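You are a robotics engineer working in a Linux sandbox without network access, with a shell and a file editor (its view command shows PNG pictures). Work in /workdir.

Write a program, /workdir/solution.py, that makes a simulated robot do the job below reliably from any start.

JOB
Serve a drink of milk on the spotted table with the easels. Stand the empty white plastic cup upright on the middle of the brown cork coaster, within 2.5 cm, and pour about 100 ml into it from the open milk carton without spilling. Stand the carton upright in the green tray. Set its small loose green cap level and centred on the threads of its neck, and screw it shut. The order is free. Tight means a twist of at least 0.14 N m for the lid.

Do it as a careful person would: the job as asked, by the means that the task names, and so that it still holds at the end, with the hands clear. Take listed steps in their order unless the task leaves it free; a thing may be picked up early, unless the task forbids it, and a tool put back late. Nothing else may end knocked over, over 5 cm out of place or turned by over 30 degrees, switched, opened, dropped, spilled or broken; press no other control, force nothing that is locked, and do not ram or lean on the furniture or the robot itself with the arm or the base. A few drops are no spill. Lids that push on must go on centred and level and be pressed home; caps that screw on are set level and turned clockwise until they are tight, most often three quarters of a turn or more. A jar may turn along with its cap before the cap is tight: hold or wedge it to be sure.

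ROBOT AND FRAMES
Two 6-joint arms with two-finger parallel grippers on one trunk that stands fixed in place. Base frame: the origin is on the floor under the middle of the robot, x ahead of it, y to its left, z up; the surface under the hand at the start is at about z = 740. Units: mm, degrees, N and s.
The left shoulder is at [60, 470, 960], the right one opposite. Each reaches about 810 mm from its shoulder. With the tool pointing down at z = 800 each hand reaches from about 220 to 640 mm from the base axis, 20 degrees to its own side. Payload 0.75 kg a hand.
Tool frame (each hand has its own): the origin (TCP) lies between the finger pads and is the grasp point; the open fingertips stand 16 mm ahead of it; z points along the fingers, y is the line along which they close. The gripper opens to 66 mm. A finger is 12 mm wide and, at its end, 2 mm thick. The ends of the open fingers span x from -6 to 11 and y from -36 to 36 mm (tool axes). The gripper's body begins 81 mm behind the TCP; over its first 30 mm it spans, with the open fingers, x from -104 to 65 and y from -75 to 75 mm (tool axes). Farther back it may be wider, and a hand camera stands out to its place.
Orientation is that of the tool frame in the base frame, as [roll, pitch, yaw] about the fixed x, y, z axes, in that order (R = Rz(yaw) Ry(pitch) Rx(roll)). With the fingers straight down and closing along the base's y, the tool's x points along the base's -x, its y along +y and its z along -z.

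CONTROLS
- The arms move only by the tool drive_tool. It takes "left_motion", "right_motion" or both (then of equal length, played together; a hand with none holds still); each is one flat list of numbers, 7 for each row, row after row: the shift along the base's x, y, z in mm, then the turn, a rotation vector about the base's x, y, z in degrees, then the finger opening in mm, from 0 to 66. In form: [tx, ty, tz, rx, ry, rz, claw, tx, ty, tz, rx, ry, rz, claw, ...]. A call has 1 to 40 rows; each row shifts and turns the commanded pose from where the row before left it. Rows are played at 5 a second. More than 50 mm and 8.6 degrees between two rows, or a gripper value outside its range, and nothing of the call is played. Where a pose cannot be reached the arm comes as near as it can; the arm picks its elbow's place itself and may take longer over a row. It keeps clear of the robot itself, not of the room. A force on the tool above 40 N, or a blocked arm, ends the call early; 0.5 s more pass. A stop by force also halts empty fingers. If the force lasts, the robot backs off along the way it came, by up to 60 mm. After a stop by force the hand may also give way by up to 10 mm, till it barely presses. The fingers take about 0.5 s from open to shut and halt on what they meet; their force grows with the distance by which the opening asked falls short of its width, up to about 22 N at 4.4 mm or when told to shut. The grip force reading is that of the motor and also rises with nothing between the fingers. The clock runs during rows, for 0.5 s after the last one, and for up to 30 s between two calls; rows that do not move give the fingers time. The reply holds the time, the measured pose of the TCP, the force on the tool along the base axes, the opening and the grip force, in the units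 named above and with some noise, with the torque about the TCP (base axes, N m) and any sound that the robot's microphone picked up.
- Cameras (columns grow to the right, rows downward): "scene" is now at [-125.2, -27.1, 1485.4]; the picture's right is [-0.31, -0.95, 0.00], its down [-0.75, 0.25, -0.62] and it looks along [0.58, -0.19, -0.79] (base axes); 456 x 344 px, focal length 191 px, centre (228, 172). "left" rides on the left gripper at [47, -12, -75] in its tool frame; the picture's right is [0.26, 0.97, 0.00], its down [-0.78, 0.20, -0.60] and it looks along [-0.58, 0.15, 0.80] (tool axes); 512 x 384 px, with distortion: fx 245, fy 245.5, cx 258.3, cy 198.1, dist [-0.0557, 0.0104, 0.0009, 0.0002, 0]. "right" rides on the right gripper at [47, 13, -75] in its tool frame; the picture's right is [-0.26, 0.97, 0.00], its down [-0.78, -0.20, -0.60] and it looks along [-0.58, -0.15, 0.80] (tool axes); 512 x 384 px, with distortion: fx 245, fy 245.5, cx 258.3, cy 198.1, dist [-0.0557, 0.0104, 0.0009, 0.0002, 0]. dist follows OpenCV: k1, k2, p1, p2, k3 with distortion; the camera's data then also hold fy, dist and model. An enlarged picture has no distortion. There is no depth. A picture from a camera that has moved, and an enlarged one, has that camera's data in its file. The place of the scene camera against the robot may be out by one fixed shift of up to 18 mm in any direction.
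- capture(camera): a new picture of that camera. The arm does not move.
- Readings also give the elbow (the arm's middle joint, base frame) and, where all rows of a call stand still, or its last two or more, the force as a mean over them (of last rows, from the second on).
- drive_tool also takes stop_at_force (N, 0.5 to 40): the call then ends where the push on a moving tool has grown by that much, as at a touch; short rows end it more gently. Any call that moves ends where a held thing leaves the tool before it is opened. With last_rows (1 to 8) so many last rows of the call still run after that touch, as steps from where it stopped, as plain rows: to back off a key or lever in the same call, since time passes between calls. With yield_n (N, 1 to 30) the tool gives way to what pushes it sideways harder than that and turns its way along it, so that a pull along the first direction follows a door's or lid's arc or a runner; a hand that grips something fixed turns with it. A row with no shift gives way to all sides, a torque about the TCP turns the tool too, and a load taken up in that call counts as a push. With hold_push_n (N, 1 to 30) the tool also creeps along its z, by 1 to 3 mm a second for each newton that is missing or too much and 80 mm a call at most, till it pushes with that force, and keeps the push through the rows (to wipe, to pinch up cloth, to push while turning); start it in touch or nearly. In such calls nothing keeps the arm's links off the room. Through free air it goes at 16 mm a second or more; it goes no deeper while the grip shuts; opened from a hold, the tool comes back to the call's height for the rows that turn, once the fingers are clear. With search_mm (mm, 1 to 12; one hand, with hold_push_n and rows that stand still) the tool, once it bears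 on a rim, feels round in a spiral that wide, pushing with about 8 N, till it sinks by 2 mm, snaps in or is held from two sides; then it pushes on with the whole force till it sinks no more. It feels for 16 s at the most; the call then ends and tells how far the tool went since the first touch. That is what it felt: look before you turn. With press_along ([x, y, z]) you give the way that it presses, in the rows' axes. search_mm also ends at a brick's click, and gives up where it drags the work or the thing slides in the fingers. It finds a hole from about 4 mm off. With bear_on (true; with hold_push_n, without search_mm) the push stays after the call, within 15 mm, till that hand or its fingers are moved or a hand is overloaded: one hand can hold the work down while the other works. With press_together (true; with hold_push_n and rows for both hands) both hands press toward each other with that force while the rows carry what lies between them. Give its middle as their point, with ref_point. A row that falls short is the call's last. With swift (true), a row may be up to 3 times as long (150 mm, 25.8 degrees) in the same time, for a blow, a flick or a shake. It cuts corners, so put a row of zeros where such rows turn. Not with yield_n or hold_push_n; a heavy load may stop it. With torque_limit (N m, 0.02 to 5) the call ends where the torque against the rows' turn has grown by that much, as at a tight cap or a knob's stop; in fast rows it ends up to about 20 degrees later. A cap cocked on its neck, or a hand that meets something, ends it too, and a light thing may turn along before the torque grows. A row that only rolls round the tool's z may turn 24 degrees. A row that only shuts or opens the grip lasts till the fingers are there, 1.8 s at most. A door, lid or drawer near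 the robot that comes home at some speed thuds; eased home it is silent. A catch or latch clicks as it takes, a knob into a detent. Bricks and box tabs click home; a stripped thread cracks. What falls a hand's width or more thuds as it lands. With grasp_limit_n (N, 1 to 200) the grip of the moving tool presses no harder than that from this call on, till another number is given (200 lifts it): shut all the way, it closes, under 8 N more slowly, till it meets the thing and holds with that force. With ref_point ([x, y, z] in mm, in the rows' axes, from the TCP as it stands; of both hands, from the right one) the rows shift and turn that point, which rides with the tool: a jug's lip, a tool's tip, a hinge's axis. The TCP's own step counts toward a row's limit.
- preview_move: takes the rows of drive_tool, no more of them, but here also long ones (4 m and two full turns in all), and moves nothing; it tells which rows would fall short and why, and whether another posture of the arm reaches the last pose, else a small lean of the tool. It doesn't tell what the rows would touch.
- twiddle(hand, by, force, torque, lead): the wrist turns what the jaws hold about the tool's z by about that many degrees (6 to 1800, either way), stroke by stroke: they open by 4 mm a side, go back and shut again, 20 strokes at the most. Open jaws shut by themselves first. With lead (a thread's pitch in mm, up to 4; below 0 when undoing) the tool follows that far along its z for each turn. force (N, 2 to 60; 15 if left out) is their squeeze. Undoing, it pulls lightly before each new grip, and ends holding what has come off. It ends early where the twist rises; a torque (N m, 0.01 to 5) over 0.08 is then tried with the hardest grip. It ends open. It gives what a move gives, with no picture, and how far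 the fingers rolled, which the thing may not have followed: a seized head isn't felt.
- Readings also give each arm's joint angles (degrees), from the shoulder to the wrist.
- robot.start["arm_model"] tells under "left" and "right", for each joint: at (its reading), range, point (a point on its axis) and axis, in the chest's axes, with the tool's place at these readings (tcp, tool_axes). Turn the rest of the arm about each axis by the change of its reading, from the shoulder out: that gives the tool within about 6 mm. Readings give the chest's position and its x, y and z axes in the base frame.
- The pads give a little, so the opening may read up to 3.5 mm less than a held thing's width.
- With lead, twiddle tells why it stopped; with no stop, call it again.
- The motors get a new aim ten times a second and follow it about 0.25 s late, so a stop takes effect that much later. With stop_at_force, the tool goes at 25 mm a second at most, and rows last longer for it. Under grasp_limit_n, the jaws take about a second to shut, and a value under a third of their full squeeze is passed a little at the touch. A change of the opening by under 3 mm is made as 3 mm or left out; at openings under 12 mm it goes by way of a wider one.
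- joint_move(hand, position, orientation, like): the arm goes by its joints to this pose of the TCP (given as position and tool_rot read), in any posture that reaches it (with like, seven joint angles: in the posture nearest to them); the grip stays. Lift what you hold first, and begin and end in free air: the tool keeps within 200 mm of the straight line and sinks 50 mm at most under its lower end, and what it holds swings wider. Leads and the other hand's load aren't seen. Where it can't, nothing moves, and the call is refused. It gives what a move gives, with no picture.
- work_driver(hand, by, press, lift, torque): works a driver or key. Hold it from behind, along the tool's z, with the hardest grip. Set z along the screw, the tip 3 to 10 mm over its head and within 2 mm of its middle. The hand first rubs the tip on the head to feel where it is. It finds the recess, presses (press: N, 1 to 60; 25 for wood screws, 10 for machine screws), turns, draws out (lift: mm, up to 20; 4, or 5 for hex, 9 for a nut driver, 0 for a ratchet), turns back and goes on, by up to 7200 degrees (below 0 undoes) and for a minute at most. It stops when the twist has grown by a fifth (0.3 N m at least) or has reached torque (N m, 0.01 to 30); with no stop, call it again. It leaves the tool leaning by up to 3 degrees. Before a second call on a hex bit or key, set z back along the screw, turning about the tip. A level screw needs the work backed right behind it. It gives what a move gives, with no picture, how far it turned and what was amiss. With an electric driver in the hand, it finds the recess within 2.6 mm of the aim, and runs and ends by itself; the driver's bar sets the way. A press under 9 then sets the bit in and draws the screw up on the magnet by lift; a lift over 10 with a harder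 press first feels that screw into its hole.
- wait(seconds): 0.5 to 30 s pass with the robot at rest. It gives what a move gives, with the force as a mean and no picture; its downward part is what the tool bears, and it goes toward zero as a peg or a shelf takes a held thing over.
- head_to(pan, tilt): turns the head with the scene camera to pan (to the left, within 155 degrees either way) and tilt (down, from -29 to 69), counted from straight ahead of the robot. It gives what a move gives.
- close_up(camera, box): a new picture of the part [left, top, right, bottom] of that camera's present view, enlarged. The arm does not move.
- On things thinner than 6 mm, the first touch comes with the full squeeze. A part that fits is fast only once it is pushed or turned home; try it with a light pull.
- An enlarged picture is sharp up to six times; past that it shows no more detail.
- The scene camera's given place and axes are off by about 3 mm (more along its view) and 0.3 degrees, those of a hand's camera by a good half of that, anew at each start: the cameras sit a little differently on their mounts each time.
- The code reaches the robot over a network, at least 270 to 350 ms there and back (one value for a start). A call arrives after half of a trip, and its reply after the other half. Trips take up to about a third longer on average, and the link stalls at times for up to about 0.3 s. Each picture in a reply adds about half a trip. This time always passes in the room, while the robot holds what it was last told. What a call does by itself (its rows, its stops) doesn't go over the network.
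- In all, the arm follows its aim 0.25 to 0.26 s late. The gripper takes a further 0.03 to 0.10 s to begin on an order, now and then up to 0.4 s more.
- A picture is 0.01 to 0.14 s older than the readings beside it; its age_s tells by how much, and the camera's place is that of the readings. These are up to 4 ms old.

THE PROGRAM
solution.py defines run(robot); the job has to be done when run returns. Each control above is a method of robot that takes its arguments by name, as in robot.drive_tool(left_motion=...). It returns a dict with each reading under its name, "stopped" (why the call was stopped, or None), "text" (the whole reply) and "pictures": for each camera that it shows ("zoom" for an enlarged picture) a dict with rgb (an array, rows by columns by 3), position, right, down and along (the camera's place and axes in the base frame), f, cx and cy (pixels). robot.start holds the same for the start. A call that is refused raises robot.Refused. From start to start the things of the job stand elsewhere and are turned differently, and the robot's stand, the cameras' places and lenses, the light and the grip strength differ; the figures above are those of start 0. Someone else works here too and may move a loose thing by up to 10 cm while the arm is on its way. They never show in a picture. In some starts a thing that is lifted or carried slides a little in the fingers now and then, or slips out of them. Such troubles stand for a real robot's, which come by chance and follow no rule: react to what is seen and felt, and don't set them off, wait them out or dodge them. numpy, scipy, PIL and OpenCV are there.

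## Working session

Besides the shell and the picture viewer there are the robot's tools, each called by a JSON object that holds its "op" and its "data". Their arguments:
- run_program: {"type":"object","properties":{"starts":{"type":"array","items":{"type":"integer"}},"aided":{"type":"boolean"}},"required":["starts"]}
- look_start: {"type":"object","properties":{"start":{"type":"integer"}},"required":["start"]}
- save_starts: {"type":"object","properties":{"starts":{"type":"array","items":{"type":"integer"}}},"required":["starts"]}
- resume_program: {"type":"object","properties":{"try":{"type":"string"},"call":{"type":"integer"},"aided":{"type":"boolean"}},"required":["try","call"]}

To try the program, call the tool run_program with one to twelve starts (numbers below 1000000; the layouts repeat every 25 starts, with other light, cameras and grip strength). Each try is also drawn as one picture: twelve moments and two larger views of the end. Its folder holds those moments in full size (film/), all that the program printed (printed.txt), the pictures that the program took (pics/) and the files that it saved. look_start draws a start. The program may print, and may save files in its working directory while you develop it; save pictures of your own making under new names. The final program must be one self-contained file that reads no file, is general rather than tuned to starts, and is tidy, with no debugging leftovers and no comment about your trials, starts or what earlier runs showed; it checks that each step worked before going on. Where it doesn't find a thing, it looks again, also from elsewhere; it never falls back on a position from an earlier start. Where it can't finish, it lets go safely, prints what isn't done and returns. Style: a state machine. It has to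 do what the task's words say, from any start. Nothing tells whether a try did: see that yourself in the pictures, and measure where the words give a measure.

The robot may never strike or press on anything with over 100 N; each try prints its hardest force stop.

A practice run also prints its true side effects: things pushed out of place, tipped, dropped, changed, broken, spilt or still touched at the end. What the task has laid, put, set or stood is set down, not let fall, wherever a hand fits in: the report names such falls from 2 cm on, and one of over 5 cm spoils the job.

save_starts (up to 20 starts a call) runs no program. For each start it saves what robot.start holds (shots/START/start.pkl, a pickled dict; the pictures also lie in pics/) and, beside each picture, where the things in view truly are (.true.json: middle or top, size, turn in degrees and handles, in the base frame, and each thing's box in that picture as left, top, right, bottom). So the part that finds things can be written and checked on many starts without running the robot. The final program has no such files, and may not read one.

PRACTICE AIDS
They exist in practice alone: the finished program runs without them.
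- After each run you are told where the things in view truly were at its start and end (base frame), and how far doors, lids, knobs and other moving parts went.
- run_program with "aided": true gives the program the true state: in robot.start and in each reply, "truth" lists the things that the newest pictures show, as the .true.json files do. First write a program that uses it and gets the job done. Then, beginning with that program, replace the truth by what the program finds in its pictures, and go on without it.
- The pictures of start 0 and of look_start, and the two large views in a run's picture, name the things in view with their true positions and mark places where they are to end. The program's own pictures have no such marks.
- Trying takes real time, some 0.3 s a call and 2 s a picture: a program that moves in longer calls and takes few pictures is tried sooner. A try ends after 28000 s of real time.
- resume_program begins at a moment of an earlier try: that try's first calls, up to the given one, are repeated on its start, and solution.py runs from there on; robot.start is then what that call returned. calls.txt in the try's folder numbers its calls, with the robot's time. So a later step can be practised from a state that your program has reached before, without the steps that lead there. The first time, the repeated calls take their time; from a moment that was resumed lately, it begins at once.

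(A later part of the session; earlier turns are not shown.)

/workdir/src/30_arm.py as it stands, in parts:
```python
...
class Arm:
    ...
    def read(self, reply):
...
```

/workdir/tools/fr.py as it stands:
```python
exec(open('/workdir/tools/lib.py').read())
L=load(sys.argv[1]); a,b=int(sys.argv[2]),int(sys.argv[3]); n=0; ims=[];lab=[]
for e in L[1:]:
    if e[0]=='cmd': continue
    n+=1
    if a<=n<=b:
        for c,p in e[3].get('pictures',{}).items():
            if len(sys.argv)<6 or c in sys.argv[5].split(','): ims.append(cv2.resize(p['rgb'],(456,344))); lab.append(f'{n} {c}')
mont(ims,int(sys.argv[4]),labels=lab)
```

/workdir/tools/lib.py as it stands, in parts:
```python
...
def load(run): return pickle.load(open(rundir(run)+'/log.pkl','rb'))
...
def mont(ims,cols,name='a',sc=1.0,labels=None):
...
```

View /workdir/runs/050_start1015/film.png

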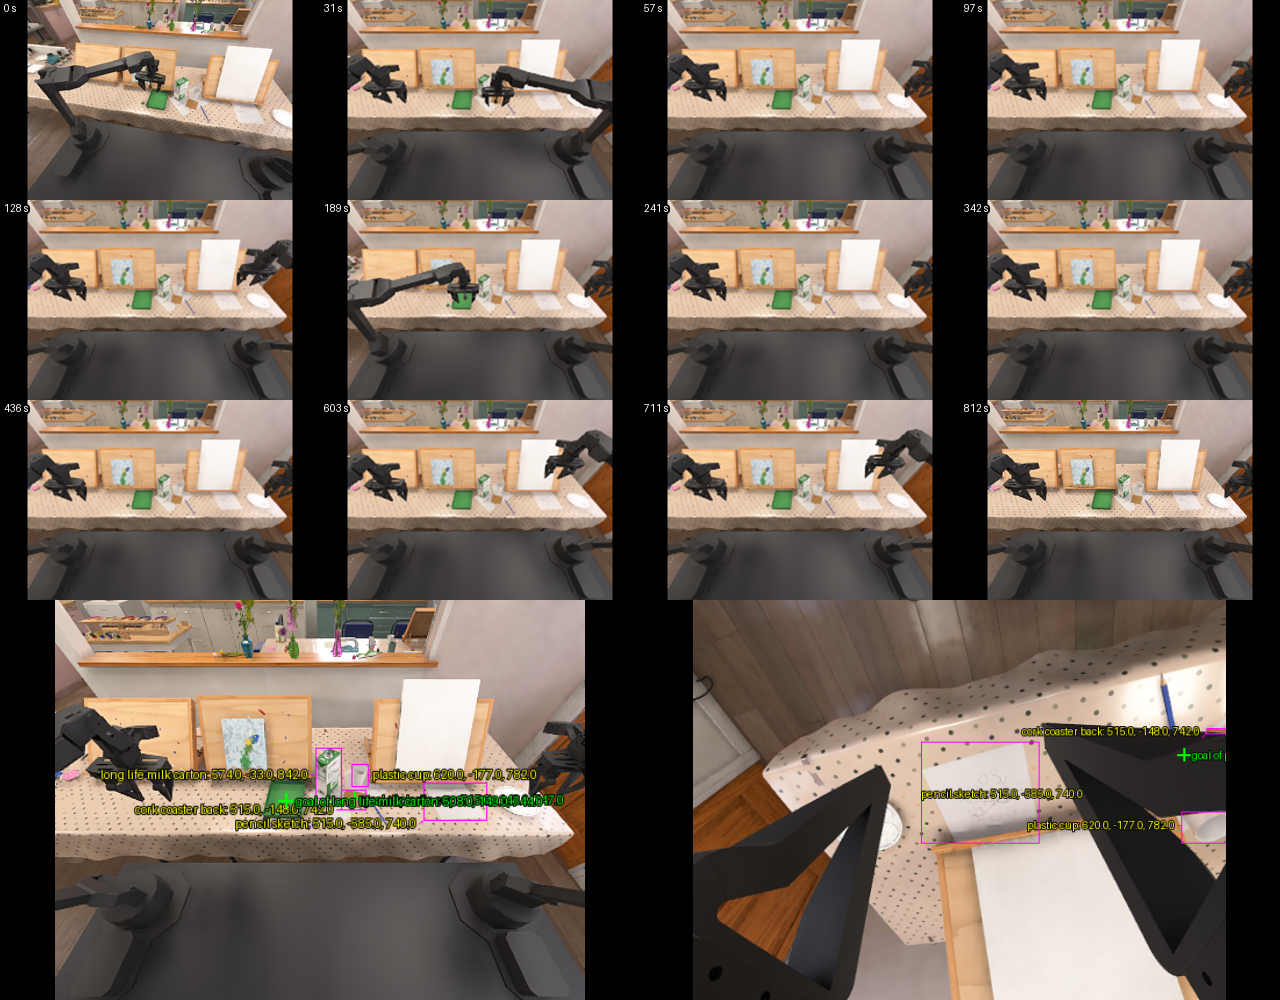

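```bash
cd /workdir && grep -v "does not reach" runs/050_start1015/debug.txt | sed -n 1,62p | cut -c1-170; echo; sed -n 1,30p runs/047_start140/debug.txt | cut -c1-190; python3 tools/fr.py 050_start1015 3 14 4
```

```text
[0 0] == begin cpu 1
[0 0]   sight right True [-12.3  -0.9   3.4  -3.3   3.   -2.3]
[0 0]   sight left True [-5.7 -6.  -0.3  2.2 -5.7 -1.5]
[1 3]   jump r [-45.5   2.   91.5  -4.3  88.2 -42.8] -> [-25.3 -28.1 112.9   0.   95.2 -25.3]
[2 5]   jump l [51.6  9.9 79.3 -5.8 89.4 50.1] -> [ 22.4 -33.1 116.2   0.   96.9  22.4]
[7 6]   sight right True [-5.9  1.7 -1.5  0.1  0.2  0.1]
[8 6]   sight left True [ 3.   2.6  1.4 -0.  -0.1  0.1]
[8 6]   search carton (array([565.1, -31.1, 740. ]), np.float64(0.51))
[9 6]   fit CARTON confirm sh 0.89 d [ 1.8 -1.4  0.  -0.   0.  -0.5] mid [566.8 -32.5 841.8] 142 0 true None
[9 6]   easel [   0.  198. -306.   14.]
[9 6]   easel [  1. 198. 116. 280.]
[9 6]   easel [   2.  572. -520. -222.]
[9 6]   search cup (array([ 613.7, -176.8,  740. ]), np.float64(0.92))
[10 6]   fit CUP confirm sh 0.89 d [-0.1  0.   0.   0.   0.  -0.4] mid [ 613.6 -176.8  781.5] 1 0 true None
[10 6]   search tray (array([538.5, 149.2, 740. ]), np.float64(0.25))
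[11 6]   fit TRAY confirm sh 0.24 d [-0.8 -0.4 -0.  -0.   0.  -0.4] mid [537.8 148.9 752.5] -3 0 true None
[11 6]   search coaster (array([684. ,  85.3, 740. ]), np.float64(0.41))
[12 6]   fit COASTER confirm sh 0.39 d [ 0.9 -0.5  0.   0.  -0.   1.5] mid [684.9  84.8 742. ] 0 0 true None
[12 6]   search cap (array([709. , 365.8, 740. ]), np.float64(0.33))
[13 6]   fit CAP confirm sh 0.40 d [-0.5  0.1 -0.  -0.  -0.  -0. ] mid [708.5 365.9 745.5] 0 0 true None
[16 26]   sight right True [-3.7  0.9 -2.5  0.   0.4 -0.1]
[16 26]   search tray None
[18 31]   sight right True [-0.4 -0.  -0.   0.1  0.2 -0.1]
[18 31]   search tray None
[22 45]   sight left True [-0.7  0.7 -1.1  0.1  0.1 -0. ]
[22 45]   search tray (array([534.6, 146.1, 740. ]), np.float64(0.33))
[22 45]   fit TRAY confirm sh 0.33 d [-0.2  0.  -0.   0.   0.   0. ] mid [534.3 146.1 752.5] 178 0 true None
[24 51]   sight left True [-0.3  0.1 -0.7  0.   0.  -0. ]
[24 51]   search tray (array([517.3, 127. , 740. ]), np.float64(0.4))
[24 51]   fit TRAY confirm sh 0.39 d [-0.4 -0.   0.  -0.  -0.  -0.1] mid [516.9 127.  752.5] 87 0 true None
[27 61]   sight left True [ 0.1 -0.4  0.3 -0.2 -0.1 -0. ]
[27 61]   search cap (array([734.6, 361.1, 740. ]), np.float64(0.45))
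[27 61]   fit CAP confirm sh 0.43 d [ 0.1 -0.  -0.   0.  -0.   0.1] mid [734.7 361.  745.5] 0 0 true None
[29 66]   sight left True [-0.6  0.2 -0.7  0.   0.  -0. ]
[29 66]   search cap (array([731.4, 398.4, 740. ]), np.float64(0.47))
[29 66]   fit CAP confirm sh 0.48 d [ 0.5  0.3 -0.  -0.  -0.  -0.2] mid [731.9 398.8 745.5] 0 0 true None
[33 80]   sight right True [ 0.2 -0.5  0.3 -0.1 -0.1 -0. ]
[33 80]   search cap (array([487. ,  84.9, 740. ]), np.float64(0.42))
[33 80]   fit CAP confirm sh 0.49 d [-2.6 -3.3 -0.  -0.  -0.   0. ] mid [484.4  81.6 749.5] 0 0 true None
[35 85]   sight right True [-0.5  0.1  0.1  0.1  0.1 -0.1]
[35 85]   search cap (array([584.2, 226. , 740. ]), np.float64(0.49))
[35 85]   fit CAP confirm sh 0.52 d [-4.1 -3.5 -0.   0.   0.  -0. ] mid [580.1 222.6 749.5] 0 0 true None
[37 95] !! TROUBLE the cap can't be found
[37 95] == recover cpu 19
[39 98] == survey cpu 19
[40 98]   fit CARTON confirm sh 0.88 d [-0.1  0.1 -0.  -0.   0.   0. ] mid [566.7 -32.4 841.7] 142 0 true None
[41 98]   fit CUP confirm sh 0.90 d [-0.  -0.   0.   0.   0.   0.4] mid [ 613.6 -176.8  781.5] 1 0 true None
[42 98]   fit TRAY confirm sh 0.35 d [ 0.2  2.   0.  -0.   0.   0.5] mid [517.1 129.  752.5] 88 0 true None
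[44 98]   search tray (array([539.5, 149.1, 740. ]), np.float64(0.27))
[45 98]   fit TRAY confirm sh 0.39 d [-2.3 -0.6 -0.  -0.  -0.   0.5] mid [537.1 148.4 752.5] -2 0 true None
[46 98]   fit COASTER confirm sh 0.39 d [-0.1  0.2 -0.   0.  -0.   1. ] mid [684.8  85.  742. ] 1 0 true None
[48 98]   search coaster (array([684.2,  85.2, 740. ]), np.float64(0.45))
[49 98]   fit COASTER confirm sh 0.39 d [ 0.7 -0.4  0.   0.  -0.   0.5] mid [684.9  84.8 742. ] 0 0 true None
[52 98]   search cap (array([600.2,  82. , 740. ]), np.float64(0.48))
[53 98]   fit CAP confirm sh 0.41 d [-5.4  0.8 -0.   0.   0.   0. ] mid [594.8  82.8 749.5] 0 0 true None
[55 114]   sight left True [-0.  -0.1  0.  -0.1 -0.   0. ]
[55 114]   search cap (array([734.4, 360.3, 740. ]), np.float64(0.48))
[55 114]   fit CAP confirm sh 0.48 d [0.1 0.  0.  0.  0.  0.1] mid [734.4 360.3 745.5] 0 0 true None
[57 118]   sight left True [-0.3  0.2 -0.3  0.  -0.  -0.1]
[57 118]   search cap (array([729.8, 397.3, 740. ]), np.float64(0.48))
[57 118]   fit CAP confirm sh 0.50 d [ 0.2  0.1  0.   0.  -0.   0.2] mid [730.  397.4 745.5] 0 0 true None
[61 132]   sight right True [ 0.2 -0.4  0.2 -0.1 -0.1 -0. ]

[0 0] == begin cpu 1
[0 0]   sight right True [-16.8  -4.6   3.4  -3.3   2.8  -2.2]
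[0 0]   sight left True [-10.7 -10.3  -0.2   2.2  -5.9  -1.2]
[1 3]   jump r [-45.6   2.   91.8  -4.2  87.9 -43. ] -> [-25.3 -28.1 112.9   0.   95.2 -25.3]
[2 5]   jump l [52.5 13.3 74.7 -6.  90.8 51. ] -> [ 22.4 -33.1 116.2   0.   96.9  22.4]
[7 6]   sight right True [-6.1  1.1 -1.4  0.2  0.3  0.1]
[8 6]   sight left True [ 2.7  2.   1.2 -0.  -0.   0.1]
[8 6]   search carton (array([562.5, -36.2, 740. ]), np.float64(0.43))
[9 6]   fit CARTON confirm sh 0.87 d [-0.3 -0.  -0.  -0.   0.  -0.8] mid [562.2 -36.2 841.7] 142 0 true ([574.0, -33.0, 842.0], 142.0, 0)
[9 6]   easel [   0.  570. -520. -228.]
[9 6]   easel [  1. 598.  38. 518.]
[9 6]   search cup (array([ 609. , -180.4,  740. ]), np.float64(0.9))
[10 6]   fit CUP confirm sh 0.91 d [ 0.1 -0.1  0.  -0.   0.   0.6] mid [ 609.  -180.5  781.5] -1 0 true ([620.0, -177.0, 782.0], 68.0, 0)
[10 6]   search tray (array([497.5, 146.9, 740. ]), np.float64(0.59))
[11 6]   fit TRAY confirm sh 0.69 d [ 0.8 -0.8 -0.  -0.   0.   0.6] mid [498.3 146.1 752.5] -2 0 true ([508.0, 149.0, 752.0], 88.0, 0)
[11 6]   search coaster (array([ 502.8, -151.3,  740. ]), np.float64(0.97))
[12 6]   fit COASTER confirm sh 0.80 d [ 0.2 -0.5  0.  -0.  -0.   0. ] mid [ 503.  -151.8  742. ] 74 0 true ([515.0, -148.0, 742.0], 164.0, 0)
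[12 6]   search cap (array([437.7, 267.2, 740. ]), np.float64(0.93))
[13 6]   fit CAP confirm sh 0.95 d [-0.1  0.1  0.   0.  -0.   0.1] mid [437.6 267.2 745.5] 0 0 true ([450.0, 270.0, 745.0], 180.0, 0)
[13 6] == stage_carton cpu 8
[13 6]   pick left SIDE_GRASPS[1] yaw -38 merit 16 [ 45.6  57.1  69.3  21.5 -20.5 -18. ]
[15 54]   jump l [37.8 16.2 99.5 11.1 17.8  0.3] -> [ 43.4  35.2  93.8  14.6 -12.9  -7.4]
[16 54]   sight left False [ 0.4 -0.4  0.2 -0.2 -0.   0. ]
[17 54]   fit CARTON confirm sh 0.85 d [ 0.  0. -0. -0.  0. -0.] mid [562.2 -36.2 841.7] 142 0 true ([574.0, -33.0, 842.0], 142.0, 0)
[18 56]   jump l [ 43.3  33.8  94.1  14.  -12.4  -6.6] -> [ 44.   36.3  93.3  14.6 -16.1  -7.7]
[20 59]   sight left False [ 0.5 -0.7  0.3 -0.1  0.  -0. ]
[20 59]   fit CARTON_BODY aim sh 0.77 d [-0.2 -4.1  5.1  0.  -0.  -0.6] mid [562.  -40.3 846.8] -39 0 true ([574.0, -33.0, 842.0], 142.0, 0)
[20 59]   aimed [ 2.3 -3.3  5.1]
[21 62]   go l [508.    2.7 857.1] gap [-0.1  0.5 -0.   0.3 -0.2  0.1] calls 1 open 66.0 F [ 4.4 -3.9 -2.7]
[22 62]   sight left False [ 0.3 -0.4 -0.3  0.1 -0.  -0.1]
```

View /workdir/view/a.png

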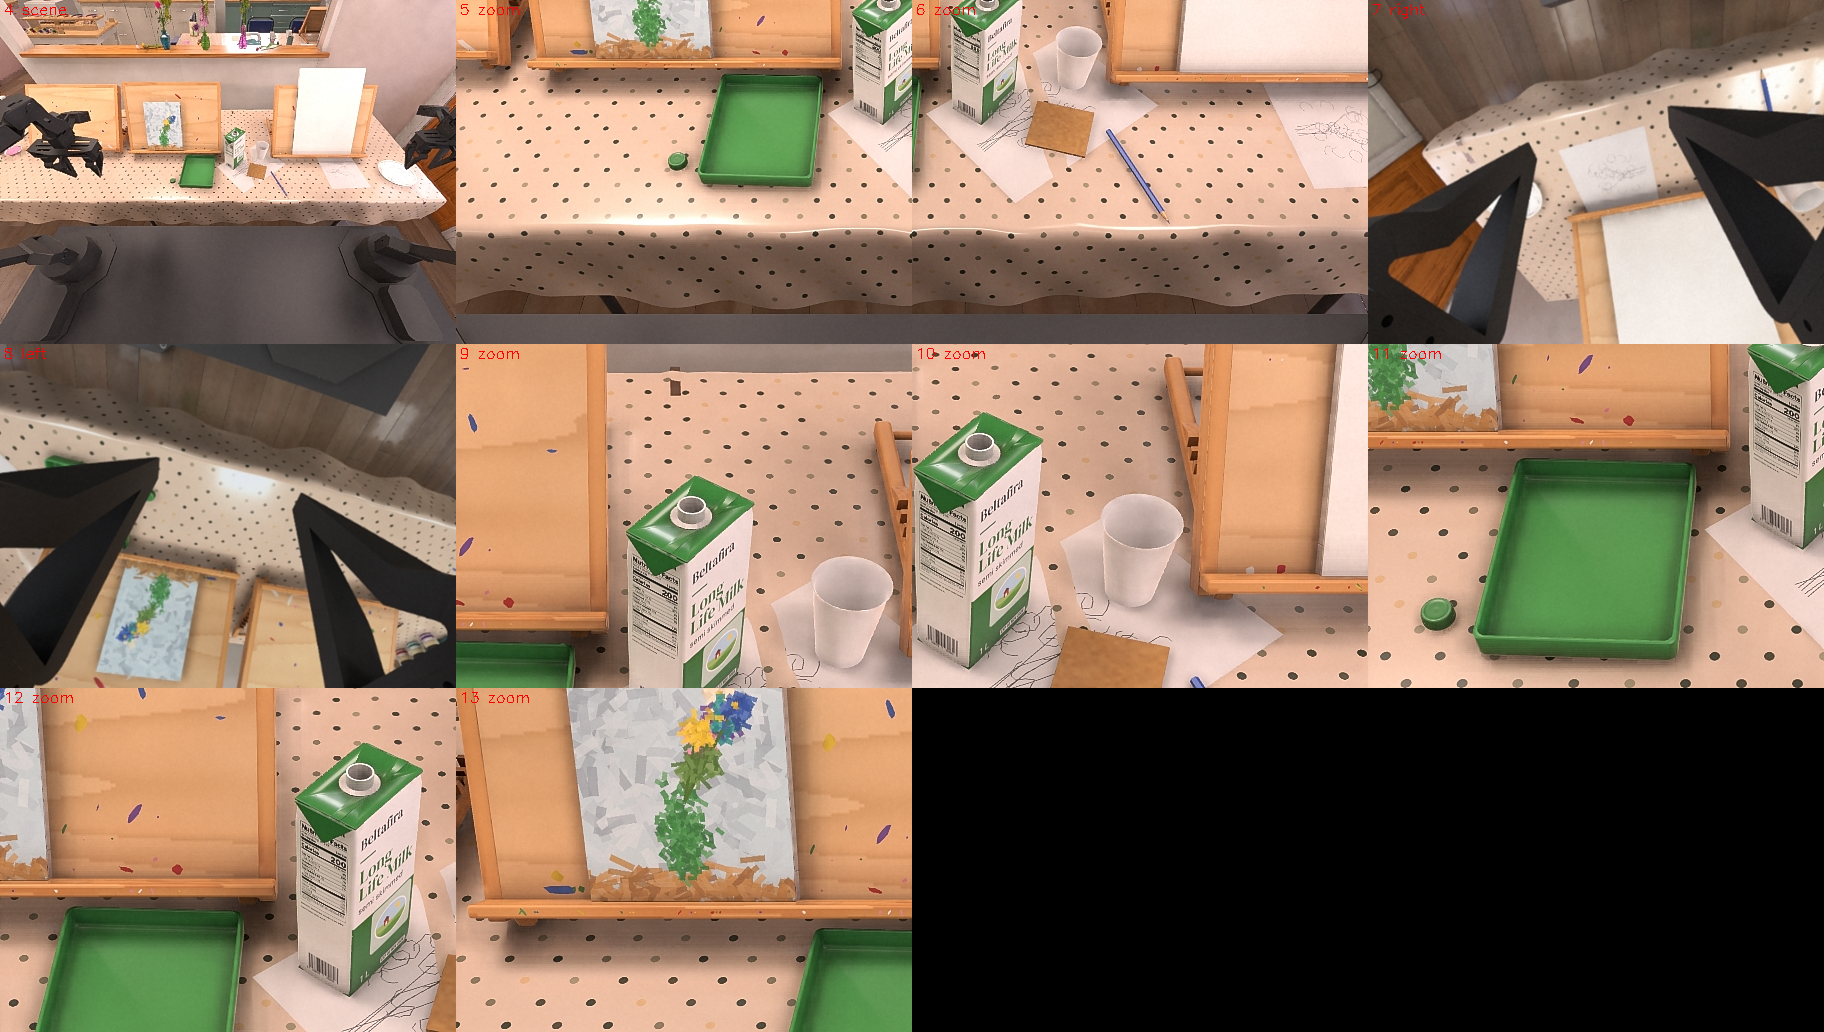

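```bash
cd /workdir && cat tools/lib.py; cat tools/ov.py | head -40
```

```text
import glob,pickle,sys,time,json
for _f in sorted(glob.glob('/workdir/src/[0-8]*.py')): exec(compile(open(_f).read(),_f,'exec'))
np.set_printoptions(precision=2,suppress=True,linewidth=200)
def rundir(run): return sorted(glob.glob(f"/workdir/runs/{run}*"))[0]
def load(run): return pickle.load(open(rundir(run)+'/log.pkl','rb'))
def pics(L):
    out=[]
    for i,e in enumerate(L):
        if e[0]=='start':
            for c,p in e[1]['pictures'].items(): out.append((i,'start',c,p,e[1]))
        elif e[0]!='cmd':
            for c,p in e[3].get('pictures',{}).items(): out.append((i,e[1],c if c!='zoom' else 'zoom_'+e[2]['camera'],p,e[4] or e[3]))
    return out
def mont(ims,cols,name='a',sc=1.0,labels=None):
    ims=[cv2.resize(np.clip(i,0,255).astype('u1')[...,::-1] if i.ndim==3 else cv2.cvtColor(np.clip(i,0,255).astype('u1'),cv2.COLOR_GRAY2BGR),None,fx=sc,fy=sc,interpolation=cv2.INTER_AREA if sc<1 else cv2.INTER_CUBIC) for i in ims]
    h=max(i.shape[0] for i in ims);w=max(i.shape[1] for i in ims); rows=(len(ims)+cols-1)//cols
    M=np.zeros((rows*h,cols*w,3),np.uint8)
    for k,i in enumerate(ims):
        i=i.copy()
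        if labels: cv2.putText(i,str(labels[k]),(3,14),0,0.5,(0,0,255),1)
        M[k//cols*h:k//cols*h+i.shape[0],k%cols*w:k%cols*w+i.shape[1]]=i
    cv2.imwrite(f'/workdir/view/{name}.png',M)
exec(open('/workdir/tools/lib.py').read())
# ov.py run n1 n2 ... : fits drawn over their pictures (red start, green result)
L=load(sys.argv[1]); want=[int(x) for x in sys.argv[2:]]; n=0; ims=[];lab=[]; P={}
for e in L[1:]:
    if e[0]!='cmd':
        n+=1
        for c,p in e[3].get('pictures',{}).items(): P[n]=p
    elif e[1]=='fit' and e[3][0] in want:
        m,c,p0,R0,p1,R1,vs,sh,hid=e[3]; shape=eval(e[2]); v=View(P[max(k for k in P if k<=m)]).placed(Pose(*vs[-1])); S=1.3
        im=cv2.resize(v.rgb,None,fx=S,fy=S,interpolation=cv2.INTER_CUBIC)
        for pose,col in((Pose(p0,R0),(255,0,0)),(Pose(p1,R1),(0,255,0))):
            for corners,_ in shape.parts:
                for x in v.project(pose.apply(silhouette(corners,v,pose)[0])): cv2.circle(im,tuple(int(round(a)) for a in (x+.5)*S-.5),1,col,-1)
        ims.append(im); lab.append(f'{m} {e[2]} {c} {sh:.2f}')
mont(ims[:6],2,labels=lab)
```

```bash
cd /workdir && grep -n "TILT\|TROUBLE\|  pour \|==\|LOAD\|cup sh" runs/050_start1010/debug.txt | awk -F: '$1>100' | cut -c1-120 | sed 's/ None$//' | awk '/cup sh/{c=$0; sub(/.*cup sh/,"",c); next} /TILT/{sub(/^[0-9]+:/,""); printf "%s |%s\n",$0,c; next} {sub(/^[0-9]+:/,""); print}' | sed -n 1,130p
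```

```text
[98 208] == pour cpu 41
[102 215]   LOAD carton slide 7.5  tilt 4 [311.  -17.4 942. ]
[105 224]   LOAD carton slide 17.1 SLID tilt 65 [453.2 -52.8 913.5]
[105 224] == set_carton cpu 43
[109 236]   LOAD carton slide 17.1 SLID tilt 65 [452.9 -53.3 915.3]
[112 246]   LOAD carton slide 7.8  tilt 3 [308.4  -7.3 960.2]
[116 256] == let_go cpu 50
[119 264] == survey cpu 50
[129 280] == take_carton cpu 51
[150 327] == pour cpu 57
[154 334]   LOAD carton slide 6.4  tilt 3 [319.8  -0.3 943.4]
[157 343]   LOAD carton slide 15.6 SLID tilt 65 [434.7 -47.9 912.9]
[157 343] == set_carton cpu 58
[161 348]   LOAD carton slide 15.6 SLID tilt 65 [434.4 -49.2 916.3]
[164 357]   LOAD carton slide 7.7  tilt 1 [316.2   6.3 960.1]
[168 367] == let_go cpu 59
[171 374] == survey cpu 59
[181 390] == take_carton cpu 60
[199 432] == pour cpu 65
[203 440]   LOAD carton slide 8.7 SLID tilt 0 [318.3   5.6 940.8]
[206 449]   LOAD carton slide 12.3 SLID tilt 65 [450.6 -57.5 915.1]
[208 449]   pour Pour(merit=np.float64(9.302513056767566), bonus=np.float64(7.53398479759926), heading=240, side=-90
[211 455]   TILT 66.0 65.6 ml 0.0 | 0.37 d [-0.  0.]
[214 460]   TILT 77.0 77.0 ml 0.0 | 0.52 d [0.  0.1]
[217 463]   TILT 77.9 78.0 ml 0.0 | 0.50 d [0. 0.]
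[220 466]   TILT 78.8 79.1 ml 0.0 | 0.52 d [ 0. -0.]
[223 469]   TILT 79.7 79.5 ml 0.0 | 0.54 d [-0. -0.]
[226 472]   TILT 80.6 80.9 ml 0.0 | 0.54 d [0. 0.]
[229 475]   TILT 81.5 81.3 ml 0.0 | 0.55 d [ 0. -0.]
[232 478]   TILT 82.4 82.6 ml 0.0 | 0.55 d [-0.  0.]
[235 482]   TILT 83.3 83.6 ml 0.0 | 0.55 d [0. 0.]
[238 485]   TILT 84.2 84.3 ml 0.0 | 0.57 d [-0. -0.]
[241 488]   TILT 85.1 85.3 ml 0.0 | 0.53 d [-0.  0.]
[244 491]   TILT 86.0 86.0 ml 0.0 | 0.57 d [ 0. -0.]
[247 494]   TILT 86.9 87.0 ml 0.0 | 0.57 d [ 0. -0.]
[250 497]   TILT 87.8 87.9 ml 0.0 | 0.55 d [0. 0.]
[253 500]   TILT 88.7 88.6 ml 0.0 | 0.58 d [-0.  0.]
[256 504]   TILT 89.6 89.5 ml 0.0 | 0.59 d [ 0. -0.]
[259 507]   TILT 90.5 90.6 ml 0.0 | 0.61 d [-0.  0.]
[262 510]   TILT 91.4 91.4 ml 0.0 | 0.59 d [ 0. -0.]
[265 513]   TILT 91.9 91.6 ml 0.0 | 0.64 d [0. 0.]
[268 516]   TILT 92.3 92.0 ml 0.0 | 0.62 d [-0. -0.]
[271 519]   TILT 92.8 92.7 ml 0.0 | 0.64 d [ 0. -0.]
[274 522]   TILT 93.2 93.2 ml 0.0 | 0.66 d [ 0. -0.]
[277 525]   TILT 93.7 93.4 ml 0.0 | 0.63 d [0. 0.]
[280 528]   TILT 94.1 93.9 ml 0.0 | 0.65 d [-0. -0.]
[283 532]   TILT 94.6 94.2 ml 0.0 | 0.63 d [-0. -0.]
[286 535]   TILT 95.0 95.1 ml 0.0 | 0.64 d [-0.3 -0. ]
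[289 538]   TILT 95.5 95.3 ml 0.0 | 0.62 d [ 0.2 -0.1]
[292 541]   TILT 95.9 96.1 ml 0.0 | 0.62 d [0.1 0.1]
[295 544]   TILT 96.4 96.6 ml 26.7 | 0.64 d [1. 1.]
[297 547] !! TROUBLE the cup has left its place
[298 552] == recover cpu 73
[300 555] == survey cpu 73
[307 555] == pour cpu 75
[310 564]   LOAD carton slide 12.3 SLID tilt 65 [446.6 -62.4 883.4]
[313 567]   LOAD carton slide 12.3 SLID tilt 67 [450.3 -60.7 887.6]
[315 567]   pour Pour(merit=np.float64(12.393539437389492), bonus=np.float64(7.53398479759926), heading=240, side=-9
[318 571]   TILT 66.0 66.1 ml 0.0 | 0.10 d [ 1.2 -3.9]
[321 576]   TILT 77.0 77.8 ml 0.0 | 0.10 d [-2.9 -3.9]
[324 579]   TILT 77.8 77.9 ml 0.0 | 0.15 d [-1.5 -3. ]
[327 582]   TILT 78.5 78.9 ml 0.0 | 0.21 d [ 2.  -5.8]
[330 585]   TILT 79.3 79.1 ml 51.0 | 0.18 d [ 1.1 -4.8]
[333 588]   TILT 79.7 79.8 ml 51.0 | 0.19 d [ 4.8 -5.4]
[336 591]   TILT 80.0 80.0 ml 51.0 | 0.14 d [ 3.2 -5.1]
[339 594]   TILT 80.5 80.6 ml 51.0 | 0.10 d [-1.1 -1.4]
[342 597]   TILT 81.1 81.5 ml 52.1 | 0.15 d [ 1.3 -1.9]
[345 600]   TILT 81.9 81.7 ml 52.1 | 0.15 d [ 4.4 -3.4]
[348 604]   TILT 82.6 82.8 ml 0.0 | 0.15 d [ 5.4 -4.3]
[351 606]   TILT 83.4 83.2 ml 52.1 | 0.18 d [-0.4 -3.2]
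[354 610]   TILT 84.2 84.6 ml 0.0 | 0.23 d [ 0.9 -4.9]
[357 613]   TILT 84.9 85.3 ml 52.1 | 0.20 d [-3.3 -2.8]
[360 616]   TILT 85.7 85.6 ml 52.1 | 0.16 d [ 1.2 -2.7]
[363 619]   TILT 86.5 86.9 ml 54.3 | 0.17 d [-0.5 -4.1]
[366 622]   TILT 87.2 87.5 ml 54.3 | 0.15 d [ 0.8 -2.5]
[369 625]   TILT 87.9 87.9 ml 52.1 | 0.13 d [ 1.1 -1.9]
[372 628]   TILT 88.7 88.8 ml 43.6 | 0.20 d [ 0.7 -1.7]
[375 631]   TILT 89.5 88.9 ml 40.5 | 0.27 d [-1.2 -3.6]
[378 634]   TILT 90.2 90.1 ml 40.5 | 0.19 d [0.1 3.4]
[381 638]   TILT 91.0 90.6 ml 40.5 | 0.18 d [ 1.3 -0.6]
[384 641]   TILT 91.8 92.4 ml 29.6 | 0.32 d [ 1.6 -5.8]
[386 644] !! TROUBLE the cup has left its place
[387 648] == recover cpu 81
[389 651] == survey cpu 81
[396 651] == pour cpu 84
[399 661]   LOAD carton slide 12.3 SLID tilt 65 [448.5 -61.9 880.6]
[402 666]   LOAD carton slide 12.3 SLID tilt 66 [450.  -62.3 881.9]
[405 666]   pour Pour(merit=np.float64(12.393539437389492), bonus=np.float64(7.53398479759926), heading=240, side=-9
[408 672]   TILT 66.0 66.2 ml 0.0 | 0.14 d [ 8.7 -2.4]
[411 676]   TILT 77.0 77.9 ml 0.0 | 0.10 d [-1.3 -2.7]
[414 680]   TILT 77.8 77.9 ml 0.0 | 0.14 d [ 0.9 -4.5]
[417 683]   TILT 78.5 78.8 ml 52.1 | 0.16 d [ 1.9 -6. ]
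[420 686]   TILT 79.0 78.7 ml 51.0 | 0.16 d [ 2.  -3.5]
[423 689]   TILT 79.4 79.5 ml 51.0 | 0.13 d [ 1.2 -1.7]
[426 692]   TILT 80.0 80.3 ml 52.1 | 0.15 d [ 3.9 -2.3]
[429 695]   TILT 80.7 80.7 ml 0.0 | 0.18 d [ 2.3 -3.2]
[432 698]   TILT 81.4 81.7 ml 52.1 | 0.13 d [ 3.5 -2.5]
[435 701]   TILT 82.2 82.5 ml 0.0 | 0.13 d [ 1.2 -1.4]
[438 704]   TILT 83.0 83.0 ml 52.1 | 0.14 d [-1.3 -2.3]
[441 707]   TILT 83.7 83.8 ml 0.0 | 0.17 d [ 1.7 -2.6]
[444 710]   TILT 84.5 84.7 ml 52.1 | 0.20 d [ 2. -5.]
[447 713]   TILT 85.3 85.3 ml 0.0 | 0.15 d [ 1.6 -3. ]
[450 716]   TILT 86.1 85.8 ml 54.3 | 0.18 d [ 5.5 -4.6]
[453 719]   TILT 86.8 87.3 ml 30.5 | 0.15 d [ 1.2 -1.8]
[456 722]   TILT 87.6 87.6 ml 54.3 | 0.13 d [ 3.2 -2.6]
[459 725]   TILT 88.2 88.1 ml 52.1 | 0.16 d [ 4.1 -2.8]
[462 728]   TILT 88.9 88.9 ml 43.6 | 0.16 d [ 1.3 -2.4]
[465 732]   TILT 89.7 89.4 ml 40.5 | 0.15 d [ 1.4 -1. ]
[468 735]   TILT 90.4 90.7 ml 40.5 | 0.16 d [ 1.6 -3.5]
[471 738]   TILT 91.2 91.2 ml 41.5 | 0.16 d [0.6 0.3]
[474 741]   TILT 92.0 91.7 ml 43.6 | 0.16 d [ 5.5 -1.4]
[477 744]   TILT 92.7 92.4 ml 43.6 | 0.18 d [-2.   2.5]
[480 748]   TILT 93.4 93.5 ml 43.6 | 0.18 d [-2.1  2.2]
[483 751]   TILT 94.2 94.0 ml 40.5 | 0.15 d [ 1.4 -1.2]
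[486 754]   TILT 94.9 94.7 ml 40.5 | 0.21 d [ 0.7 -2. ]
[489 757]   TILT 95.7 95.6 ml 41.5 | 0.19 d [ 0.8 -1.9]
[492 761]   TILT 96.5 96.2 ml 43.6 | 0.18 d [1.6 0.1]
[495 764]   TILT 97.2 97.4 ml 43.6 | 0.18 d [ 0.6 -1.9]
[498 767]   TILT 97.9 98.0 ml 88.9 | 0.17 d [0.8 0.6]
[501 770]   TILT 98.3 98.5 ml 40.5 | 0.17 d [0.3 2.4]
[504 773]   TILT 98.8 98.9 ml 25.8 | 0.17 d [0.5 0.5]
[507 776]   TILT 99.5 99.6 ml 50.0 | 0.22 d [ 2.7 -1.2]
[510 780]   TILT 100.3 100.4 ml 50.0 | 0.23 d [ 4.9 -2. ]
[513 783]   TILT 101.1 101.4 ml 65.6 | 0.20 d [5.5 0.4]
[516 786]   TILT 101.6 101.3 ml 65.6 | 0.18 d [ 3.6 -1.6]
[519 789]   TILT 102.1 102.2 ml 65.6 | 0.17 d [ 3.8 -1.6]
[522 792]   TILT 102.7 103.1 ml 65.6 | 0.15 d [ 4.1 -1.6]
[525 796]   TILT 103.4 103.5 ml 65.6 | 0.14 d [3.2 0.7]
[528 799]   TILT 104.2 103.9 ml 65.6 | 0.13 d [1.9 0. ]
[531 802]   TILT 105.0 105.1 ml 65.6 | 0.13 d [ 1.2 -1. ]
```

```bash
cd /workdir && grep -n "^\[29[5-9] \|^\[30[0-9] \|^\[31[0-5] " runs/050_start1010/debug.txt | cut -c1-170 | grep -v "CARTON g"; cat > /tmp/f.py <<'EOF'
exec(open('/workdir/tools/lib.py').read())
L=load(sys.argv[1]); want=[int(a) for a in sys.argv[3:]]; n=0; ims=[];lab=[]
for e in L[1:]:
    if e[0]=='cmd': continue
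    n+=1
    if n in want:
        for c,p in e[3].get('pictures',{}).items(): ims.append(cv2.resize(p['rgb'],(456,344))); lab.append(f'{n} {c}')
mont(ims,int(sys.argv[2]),labels=lab)
EOF
cp /tmp/f.py tools/f.py; python3 tools/f.py 050_start1010 4 282 285 288 291 294 297 301 302 303 304 314 317
```

```text
496:[295 544]   fit CARTON_BODY loadpou sh 0.40 d [-0.   0.   0.1  0.   0.  -0.1] mid [449.3 -58.8 878.4] -30 97 true None
503:[295 544]   refit 0.44 [-0.4  1.1  1.4]
504:[295 544]   TILT 96.4 96.6 ml 26.7
505:[296 547]   go r [442.5 -63.3 877.1] gap [-1.1 -0.9 -3.2 -0.4  0.2  0.1] calls 1 open 60.1 F [ 3.3  9.5 -9. ]
506:[297 547]   cup sh 0.27 d [-1.2 -3.4] None
507:[297 547] !! TROUBLE the cup has left its place
508:[298 552]   go r [440.2 -66.5 886.5] gap [ 1.9  0.4  2.9  1.  -0.4  0. ] calls 1 open 60.1 F [-2.4 -5.3 -8.4]
509:[298 552] == recover cpu 73
510:[300 555] == survey cpu 73
511:[300 555]   in_sight cup 0.32
512:[301 555]   fit CUP confirm sh 0.11 d [ 1.  -5.4  0.   0.   0.  -0.2] mid [ 397.5 -158.1  785.5] -18 0 true None
513:[303 555]   search cup None
514:[304 555]   fit TRAY confirm sh 0.69 d [ 0.  0. -0. -0.  0.  0.] mid [347.4 136.3 752.5] 0 0 true None
515:[304 555]   in_sight coaster 0.0
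516:[306 555]   search coaster None
517:[307 555]   fit CAP confirm sh 1.00 d [-0.   0.  -0.   0.  -0.   0.2] mid [305.1 266.5 745.5] 0 0 true None
518:[307 555] == pour cpu 75
519:[307 555]   carry merit 25  [array([438.5, -66.6, 884.4]), array([439.9, -66. , 885.5]), array([441.2, -65.5, 886.5])] q [ 67.8  51.2  79.1  90.4 -80.3  15.5] burden 
520:[308 564]   go r [438.5 -66.6 884.4] gap [-0.8 -0.1 -2.2 -0.2  0.1  0.1] calls 1 open 60.1 F [ 4.3 11.  -9.6]
521:[309 564]   fit CARTON_BODY loadpou sh 0.39 d [ 0.5 -0.3  0.1 -0.1 -0.1 -0.4] mid [446.5 -62.3 883.5] -30 65 true None
523:[310 564]   refit 0.84 [-0.5  1.1  0.7]
524:[310 564]   LOAD carton slide 12.3 SLID tilt 65 [446.6 -62.4 883.4] None
525:[311 567]   go r [441.2 -65.5 886.5] gap [-1.5 -1.  -3.8 -0.4  0.3  0. ] calls 1 open 60.1 F [ 2.2  4.3 -7.2]
526:[312 567]   fit CARTON_BODY loadpou sh 0.43 d [ 0.3 -0.1  0.1 -0.1 -0.1 -0.3] mid [450.1 -60.5 887.7] -30 67 true None
528:[313 567]   refit 0.84 [-0.6  1.   0.7]
529:[313 567]   LOAD carton slide 12.3 SLID tilt 67 [450.3 -60.7 887.6] None
530:[313 567]   in_sight cup 0.29
531:[315 567]   search cup None
532:[315 567]   pour Pour(merit=np.float64(12.393539437389492), bonus=np.float64(7.53398479759926), heading=240, side=-90, ready=array([ 67.5,  51.2,  78.6,  90.3, -80.1,
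```

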